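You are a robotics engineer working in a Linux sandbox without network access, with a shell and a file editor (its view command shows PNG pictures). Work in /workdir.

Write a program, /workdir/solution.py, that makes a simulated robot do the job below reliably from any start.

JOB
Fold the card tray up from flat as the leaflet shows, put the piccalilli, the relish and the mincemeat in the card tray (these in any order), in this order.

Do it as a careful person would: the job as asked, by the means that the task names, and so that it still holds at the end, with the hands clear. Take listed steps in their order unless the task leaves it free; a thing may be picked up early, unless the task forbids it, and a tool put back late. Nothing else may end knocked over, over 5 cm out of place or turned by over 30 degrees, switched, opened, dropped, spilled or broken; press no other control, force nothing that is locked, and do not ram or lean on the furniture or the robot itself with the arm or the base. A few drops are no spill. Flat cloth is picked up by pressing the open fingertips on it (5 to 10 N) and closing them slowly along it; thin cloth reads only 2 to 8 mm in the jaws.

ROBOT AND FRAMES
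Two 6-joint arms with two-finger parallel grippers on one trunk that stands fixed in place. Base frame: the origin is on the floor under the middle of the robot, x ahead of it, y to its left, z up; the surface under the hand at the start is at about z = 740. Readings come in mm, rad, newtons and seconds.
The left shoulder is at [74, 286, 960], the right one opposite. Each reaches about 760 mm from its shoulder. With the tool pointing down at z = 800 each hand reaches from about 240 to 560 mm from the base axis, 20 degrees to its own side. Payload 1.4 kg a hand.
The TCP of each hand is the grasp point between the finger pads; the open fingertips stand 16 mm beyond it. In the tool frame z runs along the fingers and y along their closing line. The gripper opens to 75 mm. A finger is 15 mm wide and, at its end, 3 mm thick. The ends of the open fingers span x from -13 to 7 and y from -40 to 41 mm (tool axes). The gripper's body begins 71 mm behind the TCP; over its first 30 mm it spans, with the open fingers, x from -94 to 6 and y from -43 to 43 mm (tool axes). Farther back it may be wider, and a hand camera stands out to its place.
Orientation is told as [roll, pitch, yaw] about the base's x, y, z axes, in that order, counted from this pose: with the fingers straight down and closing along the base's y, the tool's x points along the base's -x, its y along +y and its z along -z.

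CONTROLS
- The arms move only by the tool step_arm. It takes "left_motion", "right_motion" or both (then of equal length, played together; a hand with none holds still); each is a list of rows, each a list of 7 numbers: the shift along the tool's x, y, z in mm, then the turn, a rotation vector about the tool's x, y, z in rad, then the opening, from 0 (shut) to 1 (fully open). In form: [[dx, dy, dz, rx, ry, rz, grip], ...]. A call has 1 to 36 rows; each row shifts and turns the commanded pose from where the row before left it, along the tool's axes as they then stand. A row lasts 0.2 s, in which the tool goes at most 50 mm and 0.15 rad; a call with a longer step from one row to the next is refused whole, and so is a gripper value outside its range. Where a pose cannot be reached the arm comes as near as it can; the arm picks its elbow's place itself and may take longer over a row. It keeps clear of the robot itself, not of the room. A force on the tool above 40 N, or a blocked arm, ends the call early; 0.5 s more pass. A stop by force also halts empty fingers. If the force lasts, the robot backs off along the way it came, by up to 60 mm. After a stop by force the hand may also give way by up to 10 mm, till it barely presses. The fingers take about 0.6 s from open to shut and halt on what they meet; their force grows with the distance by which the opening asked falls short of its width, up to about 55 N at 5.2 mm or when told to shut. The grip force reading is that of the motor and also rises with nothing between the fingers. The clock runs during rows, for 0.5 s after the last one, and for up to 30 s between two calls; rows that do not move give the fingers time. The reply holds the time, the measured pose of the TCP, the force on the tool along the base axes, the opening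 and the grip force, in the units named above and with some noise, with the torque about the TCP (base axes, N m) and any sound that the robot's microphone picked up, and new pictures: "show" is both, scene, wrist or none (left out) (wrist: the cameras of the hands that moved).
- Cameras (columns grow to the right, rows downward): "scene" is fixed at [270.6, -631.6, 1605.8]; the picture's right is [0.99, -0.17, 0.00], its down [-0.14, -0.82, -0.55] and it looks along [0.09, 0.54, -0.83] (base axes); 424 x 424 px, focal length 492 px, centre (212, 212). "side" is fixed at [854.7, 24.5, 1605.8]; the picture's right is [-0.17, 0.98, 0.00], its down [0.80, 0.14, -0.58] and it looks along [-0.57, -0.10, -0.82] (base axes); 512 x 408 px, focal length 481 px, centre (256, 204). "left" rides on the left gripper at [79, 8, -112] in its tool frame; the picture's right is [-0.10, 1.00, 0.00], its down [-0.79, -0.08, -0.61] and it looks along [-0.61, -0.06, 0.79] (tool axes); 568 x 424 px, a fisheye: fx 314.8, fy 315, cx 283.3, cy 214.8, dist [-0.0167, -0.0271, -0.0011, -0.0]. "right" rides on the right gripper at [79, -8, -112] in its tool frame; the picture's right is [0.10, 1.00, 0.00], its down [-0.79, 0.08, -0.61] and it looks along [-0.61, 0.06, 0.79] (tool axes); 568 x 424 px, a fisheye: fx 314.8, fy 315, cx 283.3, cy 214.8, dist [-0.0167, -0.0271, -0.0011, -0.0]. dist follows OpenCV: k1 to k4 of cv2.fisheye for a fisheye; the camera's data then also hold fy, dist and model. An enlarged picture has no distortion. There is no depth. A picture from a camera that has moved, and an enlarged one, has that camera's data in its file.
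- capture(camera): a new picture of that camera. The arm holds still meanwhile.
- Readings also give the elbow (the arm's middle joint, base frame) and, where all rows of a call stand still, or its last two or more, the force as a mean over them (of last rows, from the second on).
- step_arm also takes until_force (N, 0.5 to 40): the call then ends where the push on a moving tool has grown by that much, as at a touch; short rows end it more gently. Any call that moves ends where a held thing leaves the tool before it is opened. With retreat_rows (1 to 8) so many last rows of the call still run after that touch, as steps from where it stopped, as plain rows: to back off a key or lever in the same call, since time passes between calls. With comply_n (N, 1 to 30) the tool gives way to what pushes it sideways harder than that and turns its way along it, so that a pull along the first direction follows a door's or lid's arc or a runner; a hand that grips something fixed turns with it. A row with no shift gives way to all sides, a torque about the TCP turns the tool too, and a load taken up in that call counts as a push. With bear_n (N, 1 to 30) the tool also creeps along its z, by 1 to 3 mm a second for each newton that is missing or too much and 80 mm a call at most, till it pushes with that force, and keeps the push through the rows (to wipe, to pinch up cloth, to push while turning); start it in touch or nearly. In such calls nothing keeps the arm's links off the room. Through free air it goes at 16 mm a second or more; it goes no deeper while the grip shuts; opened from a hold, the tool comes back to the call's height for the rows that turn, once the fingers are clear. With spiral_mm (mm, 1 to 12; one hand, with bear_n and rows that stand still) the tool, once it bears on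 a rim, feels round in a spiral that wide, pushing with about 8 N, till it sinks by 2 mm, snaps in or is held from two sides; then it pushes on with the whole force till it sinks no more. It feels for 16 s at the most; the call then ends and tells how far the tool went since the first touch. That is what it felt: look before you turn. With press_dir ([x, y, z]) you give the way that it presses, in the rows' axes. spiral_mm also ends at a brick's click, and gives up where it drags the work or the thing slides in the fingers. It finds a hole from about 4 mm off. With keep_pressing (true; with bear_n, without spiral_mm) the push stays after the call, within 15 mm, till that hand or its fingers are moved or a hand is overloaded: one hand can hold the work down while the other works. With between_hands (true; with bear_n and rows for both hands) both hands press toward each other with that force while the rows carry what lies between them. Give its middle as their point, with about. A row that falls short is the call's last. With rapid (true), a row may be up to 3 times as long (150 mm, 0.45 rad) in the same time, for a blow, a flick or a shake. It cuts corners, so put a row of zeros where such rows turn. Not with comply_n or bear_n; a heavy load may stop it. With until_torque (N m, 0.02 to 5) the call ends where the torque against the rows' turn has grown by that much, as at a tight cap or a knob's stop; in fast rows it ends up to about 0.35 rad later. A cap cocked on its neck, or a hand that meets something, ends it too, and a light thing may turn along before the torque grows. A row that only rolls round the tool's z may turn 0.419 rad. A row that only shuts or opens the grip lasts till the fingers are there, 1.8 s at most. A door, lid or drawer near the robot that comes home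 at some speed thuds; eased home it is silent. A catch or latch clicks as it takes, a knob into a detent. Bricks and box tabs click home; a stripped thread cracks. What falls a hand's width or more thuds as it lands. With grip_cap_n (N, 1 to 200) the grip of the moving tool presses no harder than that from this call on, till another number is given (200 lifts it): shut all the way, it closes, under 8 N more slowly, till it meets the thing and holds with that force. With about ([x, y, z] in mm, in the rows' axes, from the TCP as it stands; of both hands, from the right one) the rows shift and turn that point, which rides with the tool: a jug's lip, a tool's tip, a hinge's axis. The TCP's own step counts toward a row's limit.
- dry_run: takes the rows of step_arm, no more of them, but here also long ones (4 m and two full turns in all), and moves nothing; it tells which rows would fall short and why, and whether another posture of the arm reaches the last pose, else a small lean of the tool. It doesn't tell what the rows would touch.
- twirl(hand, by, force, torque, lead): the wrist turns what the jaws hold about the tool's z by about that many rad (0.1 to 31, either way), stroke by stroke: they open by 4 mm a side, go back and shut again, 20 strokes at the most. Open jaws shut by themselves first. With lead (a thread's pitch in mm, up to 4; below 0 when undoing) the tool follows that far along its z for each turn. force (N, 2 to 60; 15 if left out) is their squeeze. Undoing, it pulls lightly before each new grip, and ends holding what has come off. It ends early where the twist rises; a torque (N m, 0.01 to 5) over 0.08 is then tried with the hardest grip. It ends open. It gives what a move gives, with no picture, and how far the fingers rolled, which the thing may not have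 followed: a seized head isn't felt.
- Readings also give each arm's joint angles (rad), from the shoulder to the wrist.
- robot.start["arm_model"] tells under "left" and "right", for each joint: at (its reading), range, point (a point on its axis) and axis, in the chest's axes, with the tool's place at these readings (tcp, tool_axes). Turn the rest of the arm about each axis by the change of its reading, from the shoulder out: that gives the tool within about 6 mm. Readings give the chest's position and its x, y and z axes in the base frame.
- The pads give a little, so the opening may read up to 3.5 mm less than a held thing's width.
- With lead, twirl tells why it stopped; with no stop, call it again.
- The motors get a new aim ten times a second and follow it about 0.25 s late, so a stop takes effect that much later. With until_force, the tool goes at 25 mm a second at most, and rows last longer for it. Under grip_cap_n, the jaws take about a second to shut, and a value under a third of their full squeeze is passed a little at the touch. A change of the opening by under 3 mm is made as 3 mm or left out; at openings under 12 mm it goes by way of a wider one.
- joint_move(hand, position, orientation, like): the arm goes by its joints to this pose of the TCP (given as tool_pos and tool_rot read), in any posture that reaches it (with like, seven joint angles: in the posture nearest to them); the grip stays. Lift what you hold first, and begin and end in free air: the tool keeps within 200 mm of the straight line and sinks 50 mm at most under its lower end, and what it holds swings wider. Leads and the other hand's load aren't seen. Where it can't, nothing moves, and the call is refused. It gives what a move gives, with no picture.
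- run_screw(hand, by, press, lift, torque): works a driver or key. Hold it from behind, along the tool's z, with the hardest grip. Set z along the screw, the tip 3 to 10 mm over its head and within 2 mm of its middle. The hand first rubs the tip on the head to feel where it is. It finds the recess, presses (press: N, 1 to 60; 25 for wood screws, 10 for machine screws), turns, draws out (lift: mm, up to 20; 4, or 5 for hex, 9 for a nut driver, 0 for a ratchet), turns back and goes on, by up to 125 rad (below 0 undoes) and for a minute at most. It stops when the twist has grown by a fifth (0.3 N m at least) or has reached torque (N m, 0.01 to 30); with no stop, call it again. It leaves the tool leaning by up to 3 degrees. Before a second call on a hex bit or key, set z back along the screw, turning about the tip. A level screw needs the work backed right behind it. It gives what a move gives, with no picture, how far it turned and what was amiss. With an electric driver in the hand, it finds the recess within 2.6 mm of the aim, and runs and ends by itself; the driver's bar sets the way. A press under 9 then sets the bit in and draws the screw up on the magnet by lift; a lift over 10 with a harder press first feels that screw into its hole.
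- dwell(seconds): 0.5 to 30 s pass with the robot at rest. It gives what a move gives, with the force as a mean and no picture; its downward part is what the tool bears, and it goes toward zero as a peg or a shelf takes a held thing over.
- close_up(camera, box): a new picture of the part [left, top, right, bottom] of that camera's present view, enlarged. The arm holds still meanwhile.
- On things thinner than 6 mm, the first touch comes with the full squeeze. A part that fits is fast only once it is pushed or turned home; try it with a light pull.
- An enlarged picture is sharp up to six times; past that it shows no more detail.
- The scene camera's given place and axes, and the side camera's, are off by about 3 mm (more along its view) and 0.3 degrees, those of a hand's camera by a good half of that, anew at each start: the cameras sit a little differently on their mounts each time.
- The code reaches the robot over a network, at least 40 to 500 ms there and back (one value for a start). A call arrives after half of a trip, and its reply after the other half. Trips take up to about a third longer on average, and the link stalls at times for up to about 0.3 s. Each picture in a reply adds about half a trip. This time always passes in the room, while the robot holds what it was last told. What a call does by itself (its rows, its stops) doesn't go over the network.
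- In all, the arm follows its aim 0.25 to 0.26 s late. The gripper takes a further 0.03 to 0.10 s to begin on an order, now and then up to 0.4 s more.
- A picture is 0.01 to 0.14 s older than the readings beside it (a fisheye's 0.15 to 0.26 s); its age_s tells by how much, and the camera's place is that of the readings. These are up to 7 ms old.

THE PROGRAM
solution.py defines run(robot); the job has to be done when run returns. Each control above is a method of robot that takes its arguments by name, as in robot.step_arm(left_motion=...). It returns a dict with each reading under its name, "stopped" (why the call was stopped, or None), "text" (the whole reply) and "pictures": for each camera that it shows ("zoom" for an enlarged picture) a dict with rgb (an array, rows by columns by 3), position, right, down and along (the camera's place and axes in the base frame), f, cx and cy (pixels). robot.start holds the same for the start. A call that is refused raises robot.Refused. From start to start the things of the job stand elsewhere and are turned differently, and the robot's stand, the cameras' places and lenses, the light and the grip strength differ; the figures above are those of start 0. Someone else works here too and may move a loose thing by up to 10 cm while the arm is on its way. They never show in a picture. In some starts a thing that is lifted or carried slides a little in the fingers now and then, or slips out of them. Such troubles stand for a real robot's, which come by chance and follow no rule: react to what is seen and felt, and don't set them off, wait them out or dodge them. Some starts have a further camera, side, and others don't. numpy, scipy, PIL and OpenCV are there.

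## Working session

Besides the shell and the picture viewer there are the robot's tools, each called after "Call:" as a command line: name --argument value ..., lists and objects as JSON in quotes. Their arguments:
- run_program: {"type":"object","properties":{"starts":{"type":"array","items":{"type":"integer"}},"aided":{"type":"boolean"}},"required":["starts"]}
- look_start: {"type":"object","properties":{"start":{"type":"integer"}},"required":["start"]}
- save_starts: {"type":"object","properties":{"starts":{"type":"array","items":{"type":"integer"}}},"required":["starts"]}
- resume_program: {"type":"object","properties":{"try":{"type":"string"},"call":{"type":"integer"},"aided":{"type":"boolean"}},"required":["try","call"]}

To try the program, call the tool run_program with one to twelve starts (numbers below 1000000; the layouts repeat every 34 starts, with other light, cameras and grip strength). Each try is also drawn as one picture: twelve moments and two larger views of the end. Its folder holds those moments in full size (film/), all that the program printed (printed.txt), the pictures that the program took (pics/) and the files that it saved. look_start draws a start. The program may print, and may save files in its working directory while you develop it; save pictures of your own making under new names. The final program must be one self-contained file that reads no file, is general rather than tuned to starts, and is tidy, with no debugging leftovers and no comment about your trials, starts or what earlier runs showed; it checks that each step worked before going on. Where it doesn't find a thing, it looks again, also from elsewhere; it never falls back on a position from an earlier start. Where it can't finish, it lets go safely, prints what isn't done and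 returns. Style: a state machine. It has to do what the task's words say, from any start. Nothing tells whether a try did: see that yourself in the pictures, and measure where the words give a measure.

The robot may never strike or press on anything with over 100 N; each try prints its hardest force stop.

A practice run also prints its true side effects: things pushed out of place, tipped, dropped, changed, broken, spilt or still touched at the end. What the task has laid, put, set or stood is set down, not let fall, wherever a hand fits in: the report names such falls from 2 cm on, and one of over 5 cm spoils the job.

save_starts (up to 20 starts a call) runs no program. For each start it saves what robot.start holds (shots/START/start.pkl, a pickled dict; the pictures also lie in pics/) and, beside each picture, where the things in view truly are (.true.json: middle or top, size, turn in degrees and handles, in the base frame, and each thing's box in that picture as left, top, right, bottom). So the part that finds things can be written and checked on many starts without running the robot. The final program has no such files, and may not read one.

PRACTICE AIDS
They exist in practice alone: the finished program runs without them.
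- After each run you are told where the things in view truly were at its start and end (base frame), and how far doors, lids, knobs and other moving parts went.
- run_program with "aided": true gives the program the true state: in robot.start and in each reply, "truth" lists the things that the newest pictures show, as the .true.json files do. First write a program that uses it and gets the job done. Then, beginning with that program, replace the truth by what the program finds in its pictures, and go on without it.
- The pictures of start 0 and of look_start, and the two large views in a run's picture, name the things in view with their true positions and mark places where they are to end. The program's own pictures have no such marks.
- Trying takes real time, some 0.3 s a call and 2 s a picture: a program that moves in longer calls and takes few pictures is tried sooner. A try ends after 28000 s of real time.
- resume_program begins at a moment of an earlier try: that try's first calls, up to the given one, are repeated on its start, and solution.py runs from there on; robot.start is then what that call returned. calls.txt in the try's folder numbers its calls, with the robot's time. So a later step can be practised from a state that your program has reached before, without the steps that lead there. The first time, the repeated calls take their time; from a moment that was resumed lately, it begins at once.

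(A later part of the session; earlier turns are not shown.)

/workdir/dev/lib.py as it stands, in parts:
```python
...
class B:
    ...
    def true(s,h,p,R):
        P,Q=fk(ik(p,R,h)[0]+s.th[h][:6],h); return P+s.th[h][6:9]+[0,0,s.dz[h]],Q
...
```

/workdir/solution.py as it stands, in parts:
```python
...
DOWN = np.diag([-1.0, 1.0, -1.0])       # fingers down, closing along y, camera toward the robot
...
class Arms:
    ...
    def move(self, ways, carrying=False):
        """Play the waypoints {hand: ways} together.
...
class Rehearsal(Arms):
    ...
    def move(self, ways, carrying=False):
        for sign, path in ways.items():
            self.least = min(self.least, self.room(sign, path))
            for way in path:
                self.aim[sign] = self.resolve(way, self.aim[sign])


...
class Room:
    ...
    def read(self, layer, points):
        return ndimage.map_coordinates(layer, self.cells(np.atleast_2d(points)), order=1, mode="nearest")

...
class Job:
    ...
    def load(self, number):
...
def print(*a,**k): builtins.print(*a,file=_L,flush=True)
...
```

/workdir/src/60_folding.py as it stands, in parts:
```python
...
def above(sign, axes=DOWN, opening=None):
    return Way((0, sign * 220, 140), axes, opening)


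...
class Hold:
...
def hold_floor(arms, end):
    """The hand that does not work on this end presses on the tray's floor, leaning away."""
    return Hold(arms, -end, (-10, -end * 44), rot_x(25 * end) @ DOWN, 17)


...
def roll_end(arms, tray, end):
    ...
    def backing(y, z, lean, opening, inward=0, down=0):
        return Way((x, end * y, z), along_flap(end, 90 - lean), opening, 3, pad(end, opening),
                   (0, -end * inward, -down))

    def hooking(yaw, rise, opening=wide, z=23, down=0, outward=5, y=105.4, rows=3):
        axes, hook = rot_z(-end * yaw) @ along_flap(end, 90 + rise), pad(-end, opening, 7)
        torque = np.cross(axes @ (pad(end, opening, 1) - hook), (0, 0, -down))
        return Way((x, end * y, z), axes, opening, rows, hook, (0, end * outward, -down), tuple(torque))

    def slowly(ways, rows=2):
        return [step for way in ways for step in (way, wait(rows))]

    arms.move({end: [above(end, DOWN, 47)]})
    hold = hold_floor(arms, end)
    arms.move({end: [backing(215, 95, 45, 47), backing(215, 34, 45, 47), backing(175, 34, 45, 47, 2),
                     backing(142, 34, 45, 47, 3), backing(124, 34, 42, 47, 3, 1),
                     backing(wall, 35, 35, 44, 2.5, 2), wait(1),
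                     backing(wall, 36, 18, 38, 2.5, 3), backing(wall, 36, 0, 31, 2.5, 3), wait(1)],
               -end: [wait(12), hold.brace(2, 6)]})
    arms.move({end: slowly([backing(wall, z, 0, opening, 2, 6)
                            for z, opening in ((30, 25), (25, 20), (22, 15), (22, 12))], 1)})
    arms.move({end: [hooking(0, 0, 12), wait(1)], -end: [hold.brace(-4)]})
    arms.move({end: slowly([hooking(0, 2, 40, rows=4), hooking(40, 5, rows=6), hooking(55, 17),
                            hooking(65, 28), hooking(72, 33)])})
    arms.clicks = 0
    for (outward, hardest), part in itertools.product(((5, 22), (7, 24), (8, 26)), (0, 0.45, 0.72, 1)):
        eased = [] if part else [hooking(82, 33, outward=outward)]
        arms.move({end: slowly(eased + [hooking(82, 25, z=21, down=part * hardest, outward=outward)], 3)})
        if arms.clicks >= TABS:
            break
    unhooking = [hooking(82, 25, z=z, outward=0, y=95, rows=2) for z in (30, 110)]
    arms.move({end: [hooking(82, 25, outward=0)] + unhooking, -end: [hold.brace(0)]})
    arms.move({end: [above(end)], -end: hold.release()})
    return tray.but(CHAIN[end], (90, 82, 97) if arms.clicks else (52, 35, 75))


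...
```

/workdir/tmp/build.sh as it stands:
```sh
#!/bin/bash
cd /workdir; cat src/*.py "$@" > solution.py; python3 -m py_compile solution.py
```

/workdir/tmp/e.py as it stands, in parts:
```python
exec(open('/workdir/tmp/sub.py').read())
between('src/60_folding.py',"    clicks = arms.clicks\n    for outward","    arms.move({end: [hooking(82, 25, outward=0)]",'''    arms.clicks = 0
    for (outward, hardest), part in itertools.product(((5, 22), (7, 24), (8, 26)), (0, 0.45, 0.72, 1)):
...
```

```bash
cd /workdir && cat src/90_job.py
```

```text
# --------------------------------------------------------------------------- job

JARS = 3
SLOT = 62.0                     # from the tray's middle to the outer jars
MAX_TRIES = 8                   # of one step
MAX_RECOVERIES = 20

# Poses to look from: x, y (toward the hand's own side) and z of the fingertips, heading and lean.
SURVEY_POSES = ((330, 160, 200, 0, 8), (340, 400, 200, 0, 8), (400, 330, 190, -90, 0),
                (400, 170, 170, -60, 0), (330, 200, 180, 30, 20))
SECOND_SURVEY_POSES = ((420, 250, 240, 0, 20), (380, 430, 200, 45, 10), (440, 300, 200, -70, 10),
                       (300, 300, 180, -100, 0), (400, 150, 160, 0, 0))
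TRAY_POSES = ((-25, 140, 165, 0, 0), (0, 150, 180, -90, 0))
CALIBRATION_POSES = TRAY_POSES + ((-40, 150, 110, -120, 0), (10, 150, 110, -50, 25), (40, 160, 110, -20, -15),
                                  (40, 120, 120, 50, 0))


class Job:
    """The state machine.  Each state does its work and returns the next state with its arguments."""

    def __init__(self, robot):
        self.arms = Arms(robot)
        self.tray = self.home = None
        self.jars = []                          # x and y of each jar, in the base frame
        self.jars_in_doubt = False
        self.held = None                        # number and grip of the jar in a hand
        self.batches = []                       # sightings of the flat blank
        self.tuned = False
        self.just_moved = False                 # the last step brought the tray to its working place
        self.locked = set()                     # ends whose tabs are home
        self.tries = collections.Counter()

    def run(self):
        state = (self.survey,)
        while state:
            try:
                state = state[0](*state[1:])
            except (Trouble, ValueError) as trouble:        # the latter: a fit had nothing to go on
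                print(f"{state[0].__name__}: {trouble}")
                state = (self.recover,) if self.allowed(self.recover, limit=MAX_RECOVERIES) else None
        self.report()

    def allowed(self, *step, limit=MAX_TRIES):
        """Count a try of a step; False once it has been tried too often."""
        self.tries[step] += 1
        return self.tries[step] <= limit

    # ---- looking

    def views_from(self, frame, poses):
        """Pictures of both hands from these poses, or from nearer the robot where there is no room."""
        def viewpoint(sign, x, y, z, heading, lean):
            axes = leaned(sign * heading, lean)
            ways = [Way((x - back, sign * y, z), axes, FULL) for back in range(0, 101, 20)]
            return self.arms.roomiest(ways, lambda way: {sign: [way]})

        self.arms.frame, views = frame, []
        for pose in poses:
            self.arms.move({sign: [viewpoint(sign, *pose), wait()] for sign in SIGNS})
            if not views:
                self.arms.anchor()
            views += [self.arms.picture(sign) for sign in SIGNS]
        return views

    def calibrate(self, views, frame, sightings):
        """Add views of the flat blank to the arms' calibration."""
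        for _ in range(2):
            frame = calibrate(self.arms.calibration, self.batches + [(frame, sightings)])[-1]
            sightings = [seen for view in views if (seen := sight_blank(view, frame))]
        self.batches.append((frame, sightings))
        self.tray = self.tray.at(calibrate(self.arms.calibration, self.batches)[-1])
        self.arms.recalibrated()

    def see_jars(self, views):
        self.jars = find_jars(views, np.arange(170, 780, 1.5), np.arange(-620, 620, 1.5))[:JARS]

    def check_jars(self, views):
        """Measure the jars in the tray anew; doubt them all if one of these is gone or one is in the way."""
        x, y = self.home.x, self.home.y
        seen = find_jars(views, np.arange(x - 200, x + 200, 1.5), np.arange(y - 420, y + 420, 1.5))
        missing = set(self.loaded())
        for jar in seen:
            number = next((k for k, known in enumerate(self.jars) if norm(jar - known) < 22), None)
            if number in missing:
                missing.remove(number)
                self.jars[number] = jar
            elif number is None and in_the_way(jar, self.tray.frame, self.home)[0]:
                self.jars_in_doubt |= self.arms.surroundings.support(jar)[0] > 0
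        self.jars_in_doubt |= bool(missing)

    def survey(self):
        """Find the blank, the jars and the free room on the table."""
        views = []
        for poses in (SURVEY_POSES, SECOND_SURVEY_POSES):
            views += self.views_from(Frame(), poses)
            frame, sightings = find_blank(views)
            if all(sum(seen.view.calibration.sign == s for seen in sightings) >= 2 for s in SIGNS):
                self.tray, self.batches = Tray.flat(frame), []
                self.calibrate(views, frame, sightings)
                self.see_jars(views)
                if len(self.jars) == JARS:
                    break
        if self.tray is None:
            return (self.survey,) if self.allowed(self.survey, limit=1) else None
        self.arms.surroundings = Room(views, self.tray.frame, self.jars)
        self.home = choose_home(self.arms)
        return (self.decide,)

    def seek_jars(self):
        """Look the whole table over for the jars."""
        views = []
        for poses in (SURVEY_POSES, SECOND_SURVEY_POSES):
            views += self.views_from(Frame(), poses)
            self.see_jars(views)
            if len(self.jars) == JARS:
                break
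        self.jars_in_doubt = False
        return (self.look,)

    def fixed_hinges(self):
        """The hinges that a locked end holds."""
        return [k for end in self.locked for k in CHAIN[end] + [EAR[end, 1], EAR[end, -1], *WALL.values()]]

    def look(self):
        """Measure the tray from above its working place, or from elsewhere if it is not seen well."""
        views = []
        over = replace(self.home, y=np.clip(self.tray.frame.y, -80, 110))
        for frame, poses in ((over, TRAY_POSES), (Frame(), SURVEY_POSES)):
            views += self.views_from(frame, poses)
            tray, share = fit_tray(views, self.tray, self.fixed_hinges())
            if share > 0.85 - 0.12 * (JARS if self.jars_in_doubt and self.locked else len(self.loaded())):
                self.tray = tray
                self.check_jars(views)
                return (self.decide,)
        raise Trouble("the tray is not seen as it should be")

    def tune(self):
        """Calibrate the arms where they will fold, and feel for the height of the fingertips."""
        views = self.views_from(self.home, CALIBRATION_POSES)
        frame = fit_tray(views[:4], self.tray)[0].frame
        self.calibrate(views, frame, [seen for view in views if (seen := sight_blank(view, frame))])
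        arms = self.arms
        arms.frame = self.tray.frame
        arms.move({s: [Way((-10, s * 140, 110), DOWN, 0)] for s in SIGNS})
        landed = arms.land({s: Way((-10, s * 140, CARD - 3), DOWN, 0) for s in SIGNS})
        arms.move({s: [Way(landed[s], rows=3, force=(0, 0, -18)), wait()] for s in SIGNS})
        errors = {s: CARD - arms.where(s)[2] for s in SIGNS}
        arms.move({s: [Way(rows=2), Way(landed[s] + vec(0, 0, 110)), above(s)] for s in SIGNS})
        for sign in SIGNS:
            arms.calibration[sign].tip_lift += errors[sign]
        arms.recalibrated()
        self.tuned = True
        return (self.decide,)

    # ---- deciding

    def place(self, number):
        """Where a jar stands in the tray's frame."""
        return self.tray.frame.from_base((*self.jars[number], TABLE))[:2]

    def loaded(self):
        """The numbers of the jars that stand in the tray."""
        inside = vec(HALF_WIDTH - 15, HALF_LENGTH - 20)
        return [k for k in range(len(self.jars)) if self.locked and (abs(self.place(k)) < inside).all()]

    def loose(self):
        """The numbers of the jars that are not in the tray, the nearest to it first."""
        return sorted(set(range(len(self.jars))) - set(self.loaded()), key=lambda k: norm(self.place(k)))

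    def is_astray(self, fold):
        """Whether the tray has to go to its working place before this step."""
        frame = self.tray.frame
        off = max(norm(frame.origin - self.home.origin) / 30, abs(frame.yaw - self.home.yaw) / 6)
        if self.just_moved or not 0.25 < off < 1:
            return off >= 1
        here, there = (room_for(self.arms, tray, [fold]) for tray in (self.tray, self.tray.at(self.home)))
        return here < min(ENOUGH_ROOM, there - 5)

    def next_fold(self):
        """The next step of folding with its arguments, or None.  Two tries at pressing a wall are enough."""
        needed = folds_needed(self.tray, self.home, [end for end in SIGNS if end not in self.locked])
        return next((f for f in needed if f[0] is not press_wall or self.tries[(self.fold, *f)] < 2), None)

    def next_step(self):
        searches = self.tries[(self.seek_jars,)]
        if (self.jars_in_doubt and searches < MAX_TRIES) or (len(self.jars) < JARS and searches < 2):
            return (self.seek_jars,)
        if len(self.locked) == 2:
            return (self.load, self.loose()[0]) if self.loose() else None
        for number in self.loose():
            if in_the_way(self.jars[number], self.tray.frame, self.home)[0]:
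                return self.park, number
        fold = self.next_fold()
        if self.is_astray(fold):
            has_wall = max(map(self.tray.wall, SIGNS)) > 55
            return (self.fold, shift_tray, self.home) if has_wall else (self.drag,)
        return (self.fold, *fold) if self.tuned else (self.tune,)

    def decide(self):
        step = self.next_step()
        return step if step and self.allowed(*step) else (self.finish,)

    # ---- folding

    def drag(self):
        Mover(self.arms, self.tray, self.jars).drag(self.home)
        self.tray, self.just_moved = self.tray.at(self.home), True
        return (self.look,)

    def fold(self, step, *arguments):
        self.arms.frame, self.just_moved = self.tray.frame, step is shift_tray
        self.tray = step(self.arms, self.tray, *arguments)
        if step is press_end and self.arms.clicks * self.tries[(self.fold, step, *arguments)] >= TABS:
            self.locked.add(arguments[0])
            self.tray, self.arms.clicks = self.tray.but(self.fixed_hinges(), 89), 0
        return (self.look,)

    # ---- jars

    def mover_for(self, number):
        return Mover(self.arms, self.tray, self.jars[:number] + self.jars[number + 1:])

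    def pick_up(self, mover, number, grip):
        """Take a jar; False if it is not where it was.  The jars are in doubt till it stands again."""
        sign, self.jars_in_doubt = grip[0], True
        self.arms.frame = self.home
        self.arms.move({sign: [Way((0, sign * 220, 160))],
                        -sign: [Way((0, -sign * 300, 180), across(-sign), FULL)]})
        self.arms.frame = Frame()
        seen = mover.hover(self.jars[number], grip)
        if seen is None:
            return False
        self.jars[number] = seen
        mover.take(seen, grip)
        self.held = number, grip
        return True

    def put_down(self, mover, spot, heading, floor=0.0):
        number, grip = self.held
        mover.set_down(grip, spot, heading, floor)
        self.jars[number], self.held, self.jars_in_doubt = spot, None, False

    def park(self, number):
        """Stand a jar aside, where a hand can later take it from straight above."""
        mover = self.mover_for(number)
        grip, spot, heading = mover.plan_parking(self.jars[number], self.home)
        if not self.pick_up(mover, number, grip):
            return (self.decide,)
        mover.carry(grip, self.jars[number], spot, heading)
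        self.put_down(mover, spot, heading)
        return (self.decide,) if any(in_the_way(self.jars, self.tray.frame, self.home)) else (self.look,)

    def free_slots(self):
        """Where along the tray a further jar fits."""
        taken = np.array([self.place(number)[1] for number in self.loaded()])

        def gap(y):
            return abs(y - taken).min(initial=np.inf) - 2 * JAR_RADIUS

        return [y for y in (-SLOT, 0, SLOT) if gap(y) > 6] or [max(np.arange(-SLOT - 6, SLOT + 7), key=gap)]

    def load(self, number):
        mover, frame = self.mover_for(number), self.tray.frame
        plan = mover.plan_loading(self.jars[number], self.free_slots())
        if plan is None:
            return self.park, number
        grip, spot, heading = plan
        if not self.pick_up(mover, number, grip):
            return (self.decide,)
        mover.carry(grip, self.jars[number], spot, heading, OVER_RIM)
        now = fit_tray([self.arms.picture(-grip[0])], self.tray, self.fixed_hinges())[0].frame
        if norm(now.origin - frame.origin) > 18:
            raise Trouble("the tray has been moved")
        self.put_down(mover, spot, heading, CARD)
        return (self.look,)

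    # ---- ending

    def let_go(self):
        """Stop pushing, open the hands a little and draw them back and up, one after the other."""
        arms = self.arms
        arms.frame = Frame()
        for sign in SIGNS:
            arms.attempt({sign: [Way(rows=2), wait(3, min(FULL, arms.width(sign) + 22))]})
        for sign in sorted(SIGNS, key=lambda s: -arms.where(s)[2]):
            here, axes = arms.where(sign), arms.aim[sign].axes
            if here[2] < 130:
                backs = [here - reach * axes[:, 2] for reach in (55, 25, 0)]
                any(arms.attempt({sign: [Way(back, rows=3), Way((*back[:2], top))]})
                    for top in (140, 90) for back in backs)

    def recover(self):
        if self.held:
            (number, grip), self.held = self.held, None
            mover = self.mover_for(number)
            if mover.holds_jar(grip[0]):
                mover.put_back(grip, self.jars[number])
        self.let_go()
        if self.tries[(self.recover,)] == MAX_RECOVERIES:
            return (self.finish,)
        return (self.look if self.home else self.survey,)

    def finish(self):
        if self.home:
            self.arms.frame = self.home
            self.arms.attempt({s: [Way((0, s * 260, 200), opening=FULL)] for s in SIGNS})
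        return None

    def report(self):
        undone = []
        if self.tray is None:
            undone.append("the blank was not found")
        elif len(self.locked) < 2:
            undone.append("the tray is not folded and locked")
        if len(self.loaded()) < JARS:
            undone.append(f"{JARS - len(self.loaded())} of the jars are not in the tray")
        if undone:
            print("Not done: " + "; ".join(undone))
        else:
            print("Done: the tray is folded and holds the three jars.")


def run(robot):
    Job(robot).run()
```

```bash
cd /workdir && python3 - <<'E'
p='src/60_folding.py'
s=open(p).read()
s=s.replace("""                            hooking(65, 28), hooking(72, 33)])})
    arms.clicks = 0
""","""                            hooking(65, 28), hooking(72, 33)])})
""")
s=s.replace("""    arms.move({end: [above(end, DOWN, 47)]})
    hold = hold_floor(arms, end)
    arms.move({end: [backing(215, 95""","""    arms.clicks = 0
    arms.move({end: [above(end, DOWN, 47)]})
    hold = hold_floor(arms, end)
    arms.move({end: [backing(215, 95""")
open(p,'w').write(s)
E
diff <(cat tmp/src_run106/60_folding.py) src/60_folding.py | head -60; tmp/build.sh; wc solution.py; grep -n "hook\b\|truth\|pickle\|open(" solution.py; python3 - <<'E'
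import json,glob,collections
c=collections.Counter()
for i in range(34):
    names=set()
    for f in glob.glob(f'/workdir/shots/{i}/pics/*.true.json'):
        d=json.load(open(f))
        things=d if isinstance(d,list) else d.get('things',d)
        for t in things:
            names.add(t['name'] if isinstance(t,dict) else t)
    c[tuple(sorted(names))]+=1
for k,v in c.items(): print(v,k)
E
```

```text
80c80,81
<     arms.move({end: [work(end * y, table, -6, (0, -6), 2), work(BLANK_LENGTH, table, -6, (-push, -6), 5), wait()],
---
>     arms.move({end: [work(end * y, table, -6, (0, -6), 2),
>                      work(BLANK_LENGTH, table, -6, (-push, -6), 5), wait()],
113c114
<     """Tip the blank up by a flap, pinch a long wall in the air, lay the blank down at `home` and bend the wall in."""
---
>     """Tip the blank up by a flap, pinch a long wall in the air, lay the blank at `home` and bend the wall."""
148,149c149,151
<     arms.move({PINCHER: down + over + [wait(), on_wall(side, 110), on_wall(side, 80), wait(3, 30),
<                                        on_wall(side, 80, opening=30, depth=-40), above(PINCHER, across(PINCHER))]})
---
>     back = [wait(), on_wall(side, 110), on_wall(side, 80), wait(3, 30)]
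>     away = [on_wall(side, 80, opening=30, depth=-40), above(PINCHER, across(PINCHER))]
>     arms.move({PINCHER: down + over + back + away})
191c193,194
<         at = vec(side * HALF_WIDTH, end * WALL_END, CARD / 2) + 36 * ray(angle, wall) + 24 * axis(wall) - up * z
---
>         root = vec(side * HALF_WIDTH, end * WALL_END, CARD / 2)
>         at = root + 36 * ray(angle, wall) + 24 * axis(wall) - up * z
204c207,208
<     arms.move({end: [on_ear(lean, a) for a in (140, 120, 100, 88)] + [wait(3, 24), wait(1), on_ear(lean, 88, 24, 3, 60)]})
---
>     arms.move({end: [on_ear(lean, a) for a in (140, 120, 100, 88)]
>                + [wait(3, 24), wait(1), on_ear(lean, 88, 24, 3, 60)]})
226c230,231
<     arms.move({end: [pinching(60, 100), pinching(42, 95), wait(3, 30), wait(1), pinching(42, 95, 30, depth=-25)],
---
>     arms.move({end: [pinching(60, 100), pinching(42, 95), wait(3, 30), wait(1),
>                      pinching(42, 95, 30, depth=-25)],
251a257
>     arms.clicks = 0
255,256c261,263
<                      backing(142, 34, 45, 47, 3), backing(124, 34, 42, 47, 3, 1), backing(wall, 35, 35, 44, 2.5, 2),
<                      wait(1), backing(wall, 36, 18, 38, 2.5, 3), backing(wall, 36, 0, 31, 2.5, 3), wait(1)],
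---
>                      backing(142, 34, 45, 47, 3), backing(124, 34, 42, 47, 3, 1),
>                      backing(wall, 35, 35, 44, 2.5, 2), wait(1),
>                      backing(wall, 36, 18, 38, 2.5, 3), backing(wall, 36, 0, 31, 2.5, 3), wait(1)],
261,263c268,269
<     arms.move({end: slowly([hooking(0, 2, 40, rows=4), hooking(40, 5, rows=6), hooking(55, 17), hooking(65, 28),
<                             hooking(72, 33)])})
<     arms.clicks = 0
---
>     arms.move({end: slowly([hooking(0, 2, 40, rows=4), hooking(40, 5, rows=6), hooking(55, 17),
>                             hooking(65, 28), hooking(72, 33)])})
269,270c275,276
<     arms.move({end: [hooking(82, 25, outward=0)] + [hooking(82, 25, z=z, outward=0, y=95, rows=2) for z in (30, 110)],
<                -end: [hold.brace(0)]})
---
>     unhooking = [hooking(82, 25, z=z, outward=0, y=95, rows=2) for z in (30, 110)]
>     arms.move({end: [hooking(82, 25, outward=0)] + unhooking, -end: [hold.brace(0)]})
343c349
<     frames = itertools.starmap(Frame, itertools.product(range(344, 417, 12), (-80, -45, -10, 25), (-14, -11, -8)))
---
>     poses = itertools.product(range(344, 417, 12), (-80, -45, -10, 25), (-14, -11, -8))
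345c351
<     for frame in sorted(frames, key=detour):
---
 1967 11550 92304 solution.py
1302:        axes, hook = rot_z(-end * yaw) @ along_flap(end, 90 + rise), pad(-end, opening, 7)
1303:        torque = np.cross(axes @ (pad(end, opening, 1) - hook), (0, 0, -down))
1304:        return Way((x, end * y, z), axes, opening, rows, hook, (0, end * outward, -down), tuple(torque))
7 ('card tray', 'card tray back wall', 'card tray front wall', 'card tray inside', 'card tray left front ear', 'card tray left inner wall', 'card tray left outer wall', 'card tray left wall top', 'card tray right back ear', 'card tray right front ear', 'card tray right inner wall', 'card tray right outer wall', 'card tray right wall top', 'mincemeat', 'piccalilli', 'relish')
3 ('card tray', 'card tray back wall', 'card tray inside', 'card tray left back ear', 'card tray left front ear', 'card tray left inner wall', 'card tray left outer wall', 'card tray left wall top', 'card tray right back ear', 'card tray right front ear', 'card tray right inner wall', 'card tray right outer wall', 'card tray right wall top', 'mincemeat', 'piccalilli', 'relish')
3 ('card tray', 'card tray back wall', 'card tray front wall', 'card tray inside', 'card tray left back ear', 'card tray left inner wall', 'card tray left outer wall', 'card tray left wall top', 'card tray right back ear', 'card tray right front ear', 'card tray right inner wall', 'card tray right outer wall', 'card tray right wall top', 'mincemeat', 'piccalilli', 'relish')
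5 ('card tray', 'card tray back wall', 'card tray front wall', 'card tray inside', 'card tray left back ear', 'card tray left front ear', 'card tray left inner wall', 'card tray left outer wall', 'card tray left wall top', 'card tray right back ear', 'card tray right inner wall', 'card tray right outer wall', 'card tray right wall top', 'mincemeat', 'piccalilli', 'relish')
4 ('card tray', 'card tray back wall', 'card tray front wall', 'card tray inside', 'card tray left back ear', 'card tray left front ear', 'card tray left outer wall', 'card tray left wall top', 'card tray right back ear', 'card tray right front ear', 'card tray right inner wall', 'card tray right outer wall', 'card tray right wall top', 'mincemeat', 'piccalilli', 'relish')
10 ('card tray', 'card tray back wall', 'card tray front wall', 'card tray inside', 'card tray left back ear', 'card tray left front ear', 'card tray left inner wall', 'card tray left outer wall', 'card tray left wall top', 'card tray right front ear', 'card tray right inner wall', 'card tray right outer wall', 'card tray right wall top', 'mincemeat', 'piccalilli', 'relish')
1 ('card tray', 'card tray back wall', 'card tray front wall', 'card tray inside', 'card tray left back ear', 'card tray left front ear', 'card tray left inner wall', 'card tray left outer wall', 'card tray left wall top', 'card tray right back ear', 'card tray right front ear', 'card tray right outer wall', 'card tray right wall top', 'mincemeat', 'piccalilli', 'relish')
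1 ('card tray', 'card tray front wall', 'card tray inside', 'card tray left back ear', 'card tray left front ear', 'card tray left inner wall', 'card tray left outer wall', 'card tray left wall top', 'card tray right back ear', 'card tray right front ear', 'card tray right inner wall', 'card tray right outer wall', 'card tray right wall top', 'mincemeat', 'piccalilli', 'relish')
```

Call:
run_program --starts '[123,124,125,126,127,128,129,130,131,132,133,134]'

```text
start 123: the program ran to its end; ended at 1050 s after 468 calls; force stops 0; side effects: none; picture: runs/108_start123/film.png
truly, at the start (base frame, mm): card tray middle [389.0, 172.0, 741.0], turned -63.0 degrees; piccalilli middle [359.0, 447.0, 775.0], turned 180.0 degrees; card tray inside top [392.0, 174.0, 743.0], turned -63.0 degrees; relish middle [359.0, -104.0, 775.0], turned 109.0 degrees; mincemeat middle [591.0, -245.0, 775.0], turned 48.0 degrees; card tray left front ear middle [257.0, 256.0, 741.0], turned to -0.0 degrees (shut 90.0, open 0.0); card tray left outer wall middle [326.0, 295.0, 741.0], turned to 0.0 degrees (shut 90.0, open 0.0); card tray left wall top middle [313.0, 319.0, 741.0], turned to -0.0 degrees (shut 90.0, open 0.0); card tray left inner wall middle [301.0, 343.0, 741.0], turned to -0.0 degrees (shut 90.0, open 0.0); card tray left back ear middle [398.0, 328.0, 741.0], turned to 0.0 degrees (shut 90.0, open 0.0); card tray front wall middle [317.0, 135.0, 741.0], turned to -0.0 degrees (shut 90.0, open 0.0); card tray back wall middle [461.0, 209.0, 741.0], turned to -0.0 degrees (shut 90.0, open 0.0); card tray right front ear middle [380.0, 16.0, 741.0], turned to 0.0 degrees (shut 90.0, open 0.0); card tray right outer wall middle [452.0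, 50.0, 741.0], turned to 0.0 degrees (shut 90.0, open 0.0); card tray right back ear middle [521.0, 89.0, 741.0], turned to -0.0 degrees (shut 90.0, open 0.0); card tray right wall top middle [464.0, 26.0, 741.0], turned to -0.0 degrees (shut 90.0, open 0.0)
truly, at the end (base frame, mm): card tray middle [385.0, -7.0, 741.0], turned -102.0 degrees; piccalilli middle [397.0, 54.0, 778.0], turned 122.0 degrees; card tray inside top [389.0, -8.0, 743.0], turned -102.0 degrees; relish middle [385.0, -9.0, 778.0], turned 141.0 degrees; mincemeat middle [371.0, -74.0, 778.0], turned 109.0 degrees; card tray right wall top middle [362.0, -115.0, 790.0], turned to 87.2 degrees (shut 90.0, open 0.0); card tray left wall top middle [408.0, 101.0, 790.0], turned to 86.9 degrees (shut 90.0, open 0.0); card tray right outer wall middle [361.0, -118.0, 766.0], turned to 89.4 degrees (shut 90.0, open 0.0); card tray left outer wall middle [408.0, 104.0, 766.0], turned to 89.4 degrees (shut 90.0, open 0.0); card tray right back ear middle [394.0, -122.0, 764.0], turned to 89.5 degrees (shut 90.0, open 0.0); card tray right inner wall middle [363.0, -111.0, 766.0], turned to 92.0 degrees (shut 90.0, open 0.0); card tray right front ear middle [331.0, -108.0, 764.0], turned to 89.5 degrees (shut 90.0, open 0.0); card tray left inner wall middle [407.0, 97.0, 766.0], turned to 92.2 degrees (shut 90.0, open 0.0); card tray left front ear middle [376.0, 107.0, 764.0], turned to 89.5 degrees (shut 90.0, open 0.0); card tray left back ear middle [439.0, 94.0, 764.0], turned to 89.5 degrees (shut 90.0, open 0.0); card tray back wall middle [440.0, -19.0, 766.0], turned to 89.4 degrees (shut 90.0, open 0.0)
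truly, parts that move: card tray left front ear turns from 90 (shut) to 0 (open) degrees: -0 at the start, -18.3 to 163.8 on the way, 89.5 at the end; card tray left outer wall turns from 90 (shut) to 0 (open) degrees: 0 at the start, -0.3 to 90.6 on the way, 89.4 at the end; card tray left wall top turns from 90 (shut) to 0 (open) degrees: -0 at the start, -0.3 to 88.5 on the way, 86.9 at the end; card tray left inner wall turns from 90 (shut) to 0 (open) degrees: -0 at the start, -0 to 123.9 on the way, 92.2 at the end; card tray left back ear turns from 90 (shut) to 0 (open) degrees: 0 at the start, -12.1 to 141.7 on the way, 89.5 at the end; card tray front wall turns from 90 (shut) to 0 (open) degrees: -0 at the start, -0 to 142.6 on the way, 89.4 at the end; card tray back wall turns from 90 (shut) to 0 (open) degrees: -0 at the start, -0 to 140.3 on the way, 89.4 at the end; card tray right front ear turns from 90 (shut) to 0 (open) degrees: 0 at the start, -18.3 to 163.6 on the way, 89.5 at the end
Done: the tray is folded and holds the three jars.

start 124: the program ran to its end; ended at 1156 s after 467 calls; force stops 0; side effects: none; picture: runs/108_start124/film.png
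truly, at the start (base frame, mm): card tray middle [498.0, -112.0, 741.0], turned -121.0 degrees; piccalilli middle [431.0, 278.0, 775.0], turned 84.0 degrees; card tray inside top [501.0, -114.0, 743.0], turned -121.0 degrees; relish middle [559.0, -408.0, 775.0], turned 121.0 degrees; mincemeat middle [401.0, -348.0, 775.0], turned -54.0 degrees; card tray right inner wall middle [398.0, -276.0, 741.0], turned to -0.0 degrees (shut 90.0, open 0.0); card tray right wall top middle [412.0, -253.0, 741.0], turned to -0.0 degrees (shut 90.0, open 0.0); card tray right outer wall middle [426.0, -229.0, 741.0], turned to 0.0 degrees (shut 90.0, open 0.0); card tray right front ear middle [360.0, -186.0, 741.0], turned to 0.0 degrees (shut 90.0, open 0.0); card tray right back ear middle [496.0, -268.0, 741.0], turned to -0.0 degrees (shut 90.0, open 0.0); card tray front wall middle [429.0, -70.0, 741.0], turned to -0.0 degrees (shut 90.0, open 0.0); card tray left front ear middle [500.0, 44.0, 741.0], turned to -0.0 degrees (shut 90.0, open 0.0); card tray back wall middle [567.0, -154.0, 741.0], turned to -0.0 degrees (shut 90.0, open 0.0); card tray left outer wall middle [569.0, 5.0, 741.0], turned to 0.0 degrees (shut 90.0, open 0.0); card tray left wall top middle [584.0, 29.0, 741.0], turned to -0.0 degrees (shut 90.0, open 0.0); card tray left inner wall middle [598.0, 52.0, 741.0], turned to -0.0 degrees (shut 90.0, open 0.0)
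truly, at the end (base frame, mm): card tray middle [391.0, -16.0, 741.0], turned -103.0 degrees; piccalilli middle [405.0, 45.0, 778.0], turned 28.0 degrees; card tray inside top [395.0, -17.0, 743.0], turned -103.0 degrees; relish middle [388.0, -20.0, 778.0], turned 154.0 degrees; mincemeat middle [380.0, -76.0, 778.0], turned -22.0 degrees; card tray right wall top middle [367.0, -124.0, 790.0], turned to 87.0 degrees (shut 90.0, open 0.0); card tray left wall top middle [415.0, 92.0, 790.0], turned to 87.2 degrees (shut 90.0, open 0.0); card tray right outer wall middle [366.0, -127.0, 766.0], turned to 89.4 degrees (shut 90.0, open 0.0); card tray right inner wall middle [368.0, -120.0, 766.0], turned to 92.2 degrees (shut 90.0, open 0.0); card tray right back ear middle [398.0, -131.0, 764.0], turned to 89.5 degrees (shut 90.0, open 0.0); card tray left outer wall middle [416.0, 95.0, 766.0], turned to 89.4 degrees (shut 90.0, open 0.0); card tray right front ear middle [336.0, -116.0, 764.0], turned to 89.5 degrees (shut 90.0, open 0.0); card tray left inner wall middle [414.0, 88.0, 766.0], turned to 92.0 degrees (shut 90.0, open 0.0); card tray left back ear middle [447.0, 84.0, 764.0], turned to 89.5 degrees (shut 90.0, open 0.0); card tray back wall middle [447.0, -28.0, 766.0], turned to 89.4 degrees (shut 90.0, open 0.0); card tray front wall middle [336.0, -4.0, 766.0], turned to 89.4 degrees (shut 90.0, open 0.0)
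truly, parts that move: card tray right inner wall turns from 90 (shut) to 0 (open) degrees: -0 at the start, -0 to 132.9 on the way, 92.2 at the end; card tray right wall top turns from 90 (shut) to 0 (open) degrees: -0 at the start, -1.7 to 88.5 on the way, 87 at the end; card tray right outer wall turns from 90 (shut) to 0 (open) degrees: 0 at the start, -0.2 to 90.7 on the way, 89.4 at the end; card tray right front ear turns from 90 (shut) to 0 (open) degrees: 0 at the start, -14.4 to 163.6 on the way, 89.5 at the end; card tray right back ear turns from 90 (shut) to 0 (open) degrees: -0 at the start, -13 to 146.4 on the way, 89.5 at the end; card tray front wall turns from 90 (shut) to 0 (open) degrees: -0 at the start, -0 to 141.4 on the way, 89.4 at the end; card tray left front ear turns from 90 (shut) to 0 (open) degrees: -0 at the start, -14.4 to 164.2 on the way, 89.5 at the end; card tray back wall turns from 90 (shut) to 0 (open) degrees: -0 at the start, -0 to 140.8 on the way, 89.4 at the end
Done: the tray is folded and holds the three jars.

start 125: the program ran to its end; ended at 1189 s after 459 calls; force stops 0; side effects: none; picture: runs/108_start125/film.png
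truly, at the start (base frame, mm): card tray middle [403.0, 84.0, 741.0], turned -111.0 degrees; piccalilli middle [288.0, 485.0, 775.0], turned 60.0 degrees; card tray inside top [406.0, 83.0, 743.0], turned -111.0 degrees; relish middle [315.0, -172.0, 775.0], turned 88.0 degrees; mincemeat middle [311.0, -270.0, 775.0], turned 81.0 degrees; card tray front wall middle [327.0, 114.0, 741.0], turned to -0.0 degrees (shut 90.0, open 0.0); card tray left front ear middle [377.0, 238.0, 741.0], turned to -0.0 degrees (shut 90.0, open 0.0); card tray right front ear middle [280.0, -12.0, 741.0], turned to 0.0 degrees (shut 90.0, open 0.0); card tray right inner wall middle [333.0, -94.0, 741.0], turned to -0.0 degrees (shut 90.0, open 0.0); card tray right wall top middle [343.0, -69.0, 741.0], turned to -0.0 degrees (shut 90.0, open 0.0); card tray right outer wall middle [353.0, -44.0, 741.0], turned to 0.0 degrees (shut 90.0, open 0.0); card tray left outer wall middle [452.0, 212.0, 741.0], turned to 0.0 degrees (shut 90.0, open 0.0); card tray left wall top middle [462.0, 238.0, 741.0], turned to -0.0 degrees (shut 90.0, open 0.0); card tray right back ear middle [428.0, -70.0, 741.0], turned to -0.0 degrees (shut 90.0, open 0.0); card tray back wall middle [478.0, 55.0, 741.0], turned to -0.0 degrees (shut 90.0, open 0.0); card tray left inner wall middle [472.0, 263.0, 741.0], turned to -0.0 degrees (shut 90.0, open 0.0)
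truly, at the end (base frame, mm): card tray middle [375.0, -13.0, 741.0], turned -102.0 degrees; piccalilli middle [387.0, 49.0, 778.0], turned 3.0 degrees; card tray inside top [378.0, -14.0, 743.0], turned -102.0 degrees; relish middle [361.0, -75.0, 778.0], turned 121.0 degrees; mincemeat middle [374.0, -14.0, 778.0], turned 114.0 degrees; card tray right wall top middle [351.0, -121.0, 790.0], turned to 86.6 degrees (shut 90.0, open 0.0); card tray left wall top middle [398.0, 94.0, 790.0], turned to 87.6 degrees (shut 90.0, open 0.0); card tray right outer wall middle [351.0, -124.0, 766.0], turned to 89.4 degrees (shut 90.0, open 0.0); card tray right back ear middle [383.0, -128.0, 764.0], turned to 89.5 degrees (shut 90.0, open 0.0); card tray right inner wall middle [352.0, -117.0, 766.0], turned to 92.5 degrees (shut 90.0, open 0.0); card tray left outer wall middle [399.0, 98.0, 766.0], turned to 89.4 degrees (shut 90.0, open 0.0); card tray right front ear middle [320.0, -114.0, 764.0], turned to 89.5 degrees (shut 90.0, open 0.0); card tray left inner wall middle [397.0, 91.0, 766.0], turned to 91.5 degrees (shut 90.0, open 0.0); card tray left back ear middle [429.0, 87.0, 764.0], turned to 89.5 degrees (shut 90.0, open 0.0); card tray left front ear middle [366.0, 101.0, 764.0], turned to 89.5 degrees (shut 90.0, open 0.0); leaflet middle [640.0, 152.0, 873.0], turned -91.0 degrees
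truly, parts that move: card tray front wall turns from 90 (shut) to 0 (open) degrees: -0 at the start, -0 to 141.4 on the way, 89.4 at the end; card tray left front ear turns from 90 (shut) to 0 (open) degrees: -0 at the start, -14.4 to 163.7 on the way, 89.5 at the end; card tray right front ear turns from 90 (shut) to 0 (open) degrees: 0 at the start, -14.4 to 163.4 on the way, 89.5 at the end; card tray right inner wall turns from 90 (shut) to 0 (open) degrees: -0 at the start, -0 to 131.7 on the way, 92.5 at the end; card tray right wall top turns from 90 (shut) to 0 (open) degrees: -0 at the start, -2.1 to 88.1 on the way, 86.6 at the end; card tray right outer wall turns from 90 (shut) to 0 (open) degrees: 0 at the start, -0.2 to 90.7 on the way, 89.4 at the end; card tray left outer wall turns from 90 (shut) to 0 (open) degrees: 0 at the start, -0.7 to 90.7 on the way, 89.4 at the end; card tray left wall top turns from 90 (shut) to 0 (open) degrees: -0 at the start, -0.9 to 89.1 on the way, 87.6 at the end
Done: the tray is folded and holds the three jars.

start 126: the program ran to its end; ended at 1049 s after 460 calls; force stops 0; side effects: none; picture: runs/108_start126/film.png
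truly, at the start (base frame, mm): card tray middle [491.0, -94.0, 741.0], turned -84.0 degrees; piccalilli middle [312.0, 157.0, 775.0], turned -109.0 degrees; card tray inside top [495.0, -94.0, 743.0], turned -84.0 degrees; relish middle [342.0, -372.0, 775.0], turned 16.0 degrees; mincemeat middle [574.0, -359.0, 775.0], turned -147.0 degrees; card tray right front ear middle [427.0, -236.0, 741.0], turned to 0.0 degrees (shut 90.0, open 0.0); card tray left front ear middle [398.0, 31.0, 741.0], turned to -0.0 degrees (shut 90.0, open 0.0); card tray front wall middle [411.0, -103.0, 741.0], turned to -0.0 degrees (shut 90.0, open 0.0); card tray right outer wall middle [506.0, -231.0, 741.0], turned to 0.0 degrees (shut 90.0, open 0.0); card tray right wall top middle [509.0, -258.0, 741.0], turned to -0.0 degrees (shut 90.0, open 0.0); card tray right inner wall middle [512.0, -285.0, 741.0], turned to -0.0 degrees (shut 90.0, open 0.0); card tray left outer wall middle [476.0, 43.0, 741.0], turned to 0.0 degrees (shut 90.0, open 0.0); card tray left wall top middle [473.0, 70.0, 741.0], turned to -0.0 degrees (shut 90.0, open 0.0); card tray left inner wall middle [470.0, 96.0, 741.0], turned to -0.0 degrees (shut 90.0, open 0.0); card tray right back ear middle [584.0, -219.0, 741.0], turned to -0.0 degrees (shut 90.0, open 0.0); card tray left back ear middle [555.0, 48.0, 741.0], turned to 0.0 degrees (shut 90.0, open 0.0)
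truly, at the end (base frame, mm): card tray middle [395.0, -24.0, 741.0], turned -100.0 degrees; piccalilli middle [406.0, 37.0, 778.0], turned -164.0 degrees; card tray inside top [399.0, -24.0, 743.0], turned -100.0 degrees; relish middle [397.0, -24.0, 778.0], turned 51.0 degrees; mincemeat middle [383.0, -86.0, 778.0], turned -142.0 degrees; card tray right wall top middle [375.0, -132.0, 790.0], turned to 87.3 degrees (shut 90.0, open 0.0); card tray left wall top middle [415.0, 85.0, 790.0], turned to 88.0 degrees (shut 90.0, open 0.0); card tray right outer wall middle [374.0, -135.0, 766.0], turned to 89.4 degrees (shut 90.0, open 0.0); card tray right inner wall middle [376.0, -128.0, 766.0], turned to 91.8 degrees (shut 90.0, open 0.0); card tray right back ear middle [407.0, -138.0, 764.0], turned to 89.5 degrees (shut 90.0, open 0.0); card tray right front ear middle [343.0, -126.0, 764.0], turned to 89.5 degrees (shut 90.0, open 0.0); card tray left outer wall middle [416.0, 88.0, 766.0], turned to 89.4 degrees (shut 90.0, open 0.0); card tray left back ear middle [447.0, 79.0, 764.0], turned to 89.5 degrees (shut 90.0, open 0.0); card tray left inner wall middle [414.0, 81.0, 766.0], turned to 91.1 degrees (shut 90.0, open 0.0); card tray left front ear middle [383.0, 91.0, 764.0], turned to 89.5 degrees (shut 90.0, open 0.0); card tray back wall middle [451.0, -34.0, 766.0], turned to 89.4 degrees (shut 90.0, open 0.0)
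truly, parts that move: card tray right front ear turns from 90 (shut) to 0 (open) degrees: 0 at the start, -12.1 to 164 on the way, 89.5 at the end; card tray left front ear turns from 90 (shut) to 0 (open) degrees: -0 at the start, -12.1 to 164.2 on the way, 89.5 at the end; card tray front wall turns from 90 (shut) to 0 (open) degrees: -0 at the start, -0 to 140.3 on the way, 89.4 at the end; card tray right outer wall turns from 90 (shut) to 0 (open) degrees: 0 at the start, -0.5 to 90.7 on the way, 89.4 at the end; card tray right wall top turns from 90 (shut) to 0 (open) degrees: -0 at the start, -0 to 88.9 on the way, 87.3 at the end; card tray right inner wall turns from 90 (shut) to 0 (open) degrees: -0 at the start, -0 to 133.7 on the way, 91.8 at the end; card tray left outer wall turns from 90 (shut) to 0 (open) degrees: 0 at the start, -0.8 to 90.7 on the way, 89.4 at the end; card tray left wall top turns from 90 (shut) to 0 (open) degrees: -0 at the start, -0 to 89.6 on the way, 88 at the end
Done: the tray is folded and holds the three jars.

start 127: the program ran to its end; ended at 1037 s after 442 calls; force stops 0; side effects: none; picture: runs/108_start127/film.png
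truly, at the start (base frame, mm): card tray middle [398.0, -71.0, 741.0], turned -113.0 degrees; piccalilli middle [462.0, 370.0, 775.0], turned -71.0 degrees; card tray inside top [402.0, -72.0, 743.0], turned -113.0 degrees; relish middle [427.0, -290.0, 775.0], turned -172.0 degrees; mincemeat middle [513.0, -359.0, 775.0], turned 6.0 degrees; card tray left front ear middle [379.0, 84.0, 741.0], turned to -0.0 degrees (shut 90.0, open 0.0); card tray front wall middle [324.0, -39.0, 741.0], turned to -0.0 degrees (shut 90.0, open 0.0); card tray left outer wall middle [453.0, 55.0, 741.0], turned to 0.0 degrees (shut 90.0, open 0.0); card tray left wall top middle [464.0, 81.0, 741.0], turned to -0.0 degrees (shut 90.0, open 0.0); card tray left inner wall middle [474.0, 105.0, 741.0], turned to -0.0 degrees (shut 90.0, open 0.0); card tray right front ear middle [272.0, -163.0, 741.0], turned to 0.0 degrees (shut 90.0, open 0.0); card tray left back ear middle [524.0, 21.0, 741.0], turned to 0.0 degrees (shut 90.0, open 0.0); card tray back wall middle [472.0, -103.0, 741.0], turned to -0.0 degrees (shut 90.0, open 0.0); card tray right outer wall middle [344.0, -197.0, 741.0], turned to 0.0 degrees (shut 90.0, open 0.0); card tray right inner wall middle [322.0, -247.0, 741.0], turned to -0.0 degrees (shut 90.0, open 0.0); card tray right wall top middle [333.0, -222.0, 741.0], turned to -0.0 degrees (shut 90.0, open 0.0)
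truly, at the end (base frame, mm): card tray middle [385.0, -16.0, 741.0], turned -102.0 degrees; piccalilli middle [400.0, 44.0, 778.0], turned -128.0 degrees; card tray inside top [389.0, -17.0, 743.0], turned -102.0 degrees; relish middle [386.0, -16.0, 778.0], turned -125.0 degrees; mincemeat middle [372.0, -76.0, 778.0], turned 24.0 degrees; card tray right wall top middle [362.0, -124.0, 790.0], turned to 86.7 degrees (shut 90.0, open 0.0); card tray left wall top middle [408.0, 92.0, 790.0], turned to 86.8 degrees (shut 90.0, open 0.0); card tray right outer wall middle [361.0, -127.0, 766.0], turned to 89.4 degrees (shut 90.0, open 0.0); card tray right inner wall middle [362.0, -120.0, 766.0], turned to 92.5 degrees (shut 90.0, open 0.0); card tray right front ear middle [330.0, -117.0, 764.0], turned to 89.5 degrees (shut 90.0, open 0.0); card tray left outer wall middle [409.0, 95.0, 766.0], turned to 89.4 degrees (shut 90.0, open 0.0); card tray left inner wall middle [407.0, 88.0, 766.0], turned to 92.3 degrees (shut 90.0, open 0.0); card tray left front ear middle [376.0, 99.0, 764.0], turned to 89.5 degrees (shut 90.0, open 0.0); card tray left back ear middle [439.0, 85.0, 764.0], turned to 89.5 degrees (shut 90.0, open 0.0); card tray back wall middle [440.0, -28.0, 766.0], turned to 89.4 degrees (shut 90.0, open 0.0); card tray front wall middle [329.0, -4.0, 766.0], turned to 89.4 degrees (shut 90.0, open 0.0)
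truly, parts that move: card tray left front ear turns from 90 (shut) to 0 (open) degrees: -0 at the start, -16.3 to 163.7 on the way, 89.5 at the end; card tray front wall turns from 90 (shut) to 0 (open) degrees: -0 at the start, -0 to 141.9 on the way, 89.4 at the end; card tray left outer wall turns from 90 (shut) to 0 (open) degrees: 0 at the start, -0.5 to 90.7 on the way, 89.4 at the end; card tray left wall top turns from 90 (shut) to 0 (open) degrees: -0 at the start, -0.9 to 88.5 on the way, 86.8 at the end; card tray left inner wall turns from 90 (shut) to 0 (open) degrees: -0 at the start, -0 to 124.4 on the way, 92.3 at the end; card tray right front ear turns from 90 (shut) to 0 (open) degrees: 0 at the start, -16.3 to 164.2 on the way, 89.5 at the end; card tray left back ear turns from 90 (shut) to 0 (open) degrees: 0 at the start, -7.9 to 140.4 on the way, 89.5 at the end; card tray back wall turns from 90 (shut) to 0 (open) degrees: -0 at the start, -0 to 138.3 on the way, 89.4 at the end
Done: the tray is folded and holds the three jars.

start 128: the program ran to its end; ended at 1157 s after 481 calls; force stops 0; side effects: none; picture: runs/108_start128/film.png
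truly, at the start (base frame, mm): card tray middle [457.0, 208.0, 741.0], turned 69.0 degrees; piccalilli middle [436.0, 486.0, 775.0], turned 19.0 degrees; card tray inside top [453.0, 209.0, 743.0], turned 69.0 degrees; relish middle [488.0, -236.0, 775.0], turned -41.0 degrees; mincemeat middle [482.0, -130.0, 775.0], turned 156.0 degrees; card tray back wall middle [382.0, 236.0, 741.0], turned to -0.0 degrees (shut 90.0, open 0.0); card tray right back ear middle [430.0, 362.0, 741.0], turned to -0.0 degrees (shut 90.0, open 0.0); card tray right outer wall middle [506.0, 336.0, 741.0], turned to 0.0 degrees (shut 90.0, open 0.0); card tray right wall top middle [515.0, 362.0, 741.0], turned to -0.0 degrees (shut 90.0, open 0.0); card tray right inner wall middle [525.0, 387.0, 741.0], turned to -0.0 degrees (shut 90.0, open 0.0); card tray left back ear middle [335.0, 110.0, 741.0], turned to 0.0 degrees (shut 90.0, open 0.0); card tray front wall middle [532.0, 179.0, 741.0], turned to -0.0 degrees (shut 90.0, open 0.0); card tray right front ear middle [579.0, 305.0, 741.0], turned to 0.0 degrees (shut 90.0, open 0.0); card tray left outer wall middle [408.0, 79.0, 741.0], turned to 0.0 degrees (shut 90.0, open 0.0); card tray left wall top middle [399.0, 54.0, 741.0], turned to -0.0 degrees (shut 90.0, open 0.0); card tray left inner wall middle [389.0, 28.0, 741.0], turned to -0.0 degrees (shut 90.0, open 0.0)
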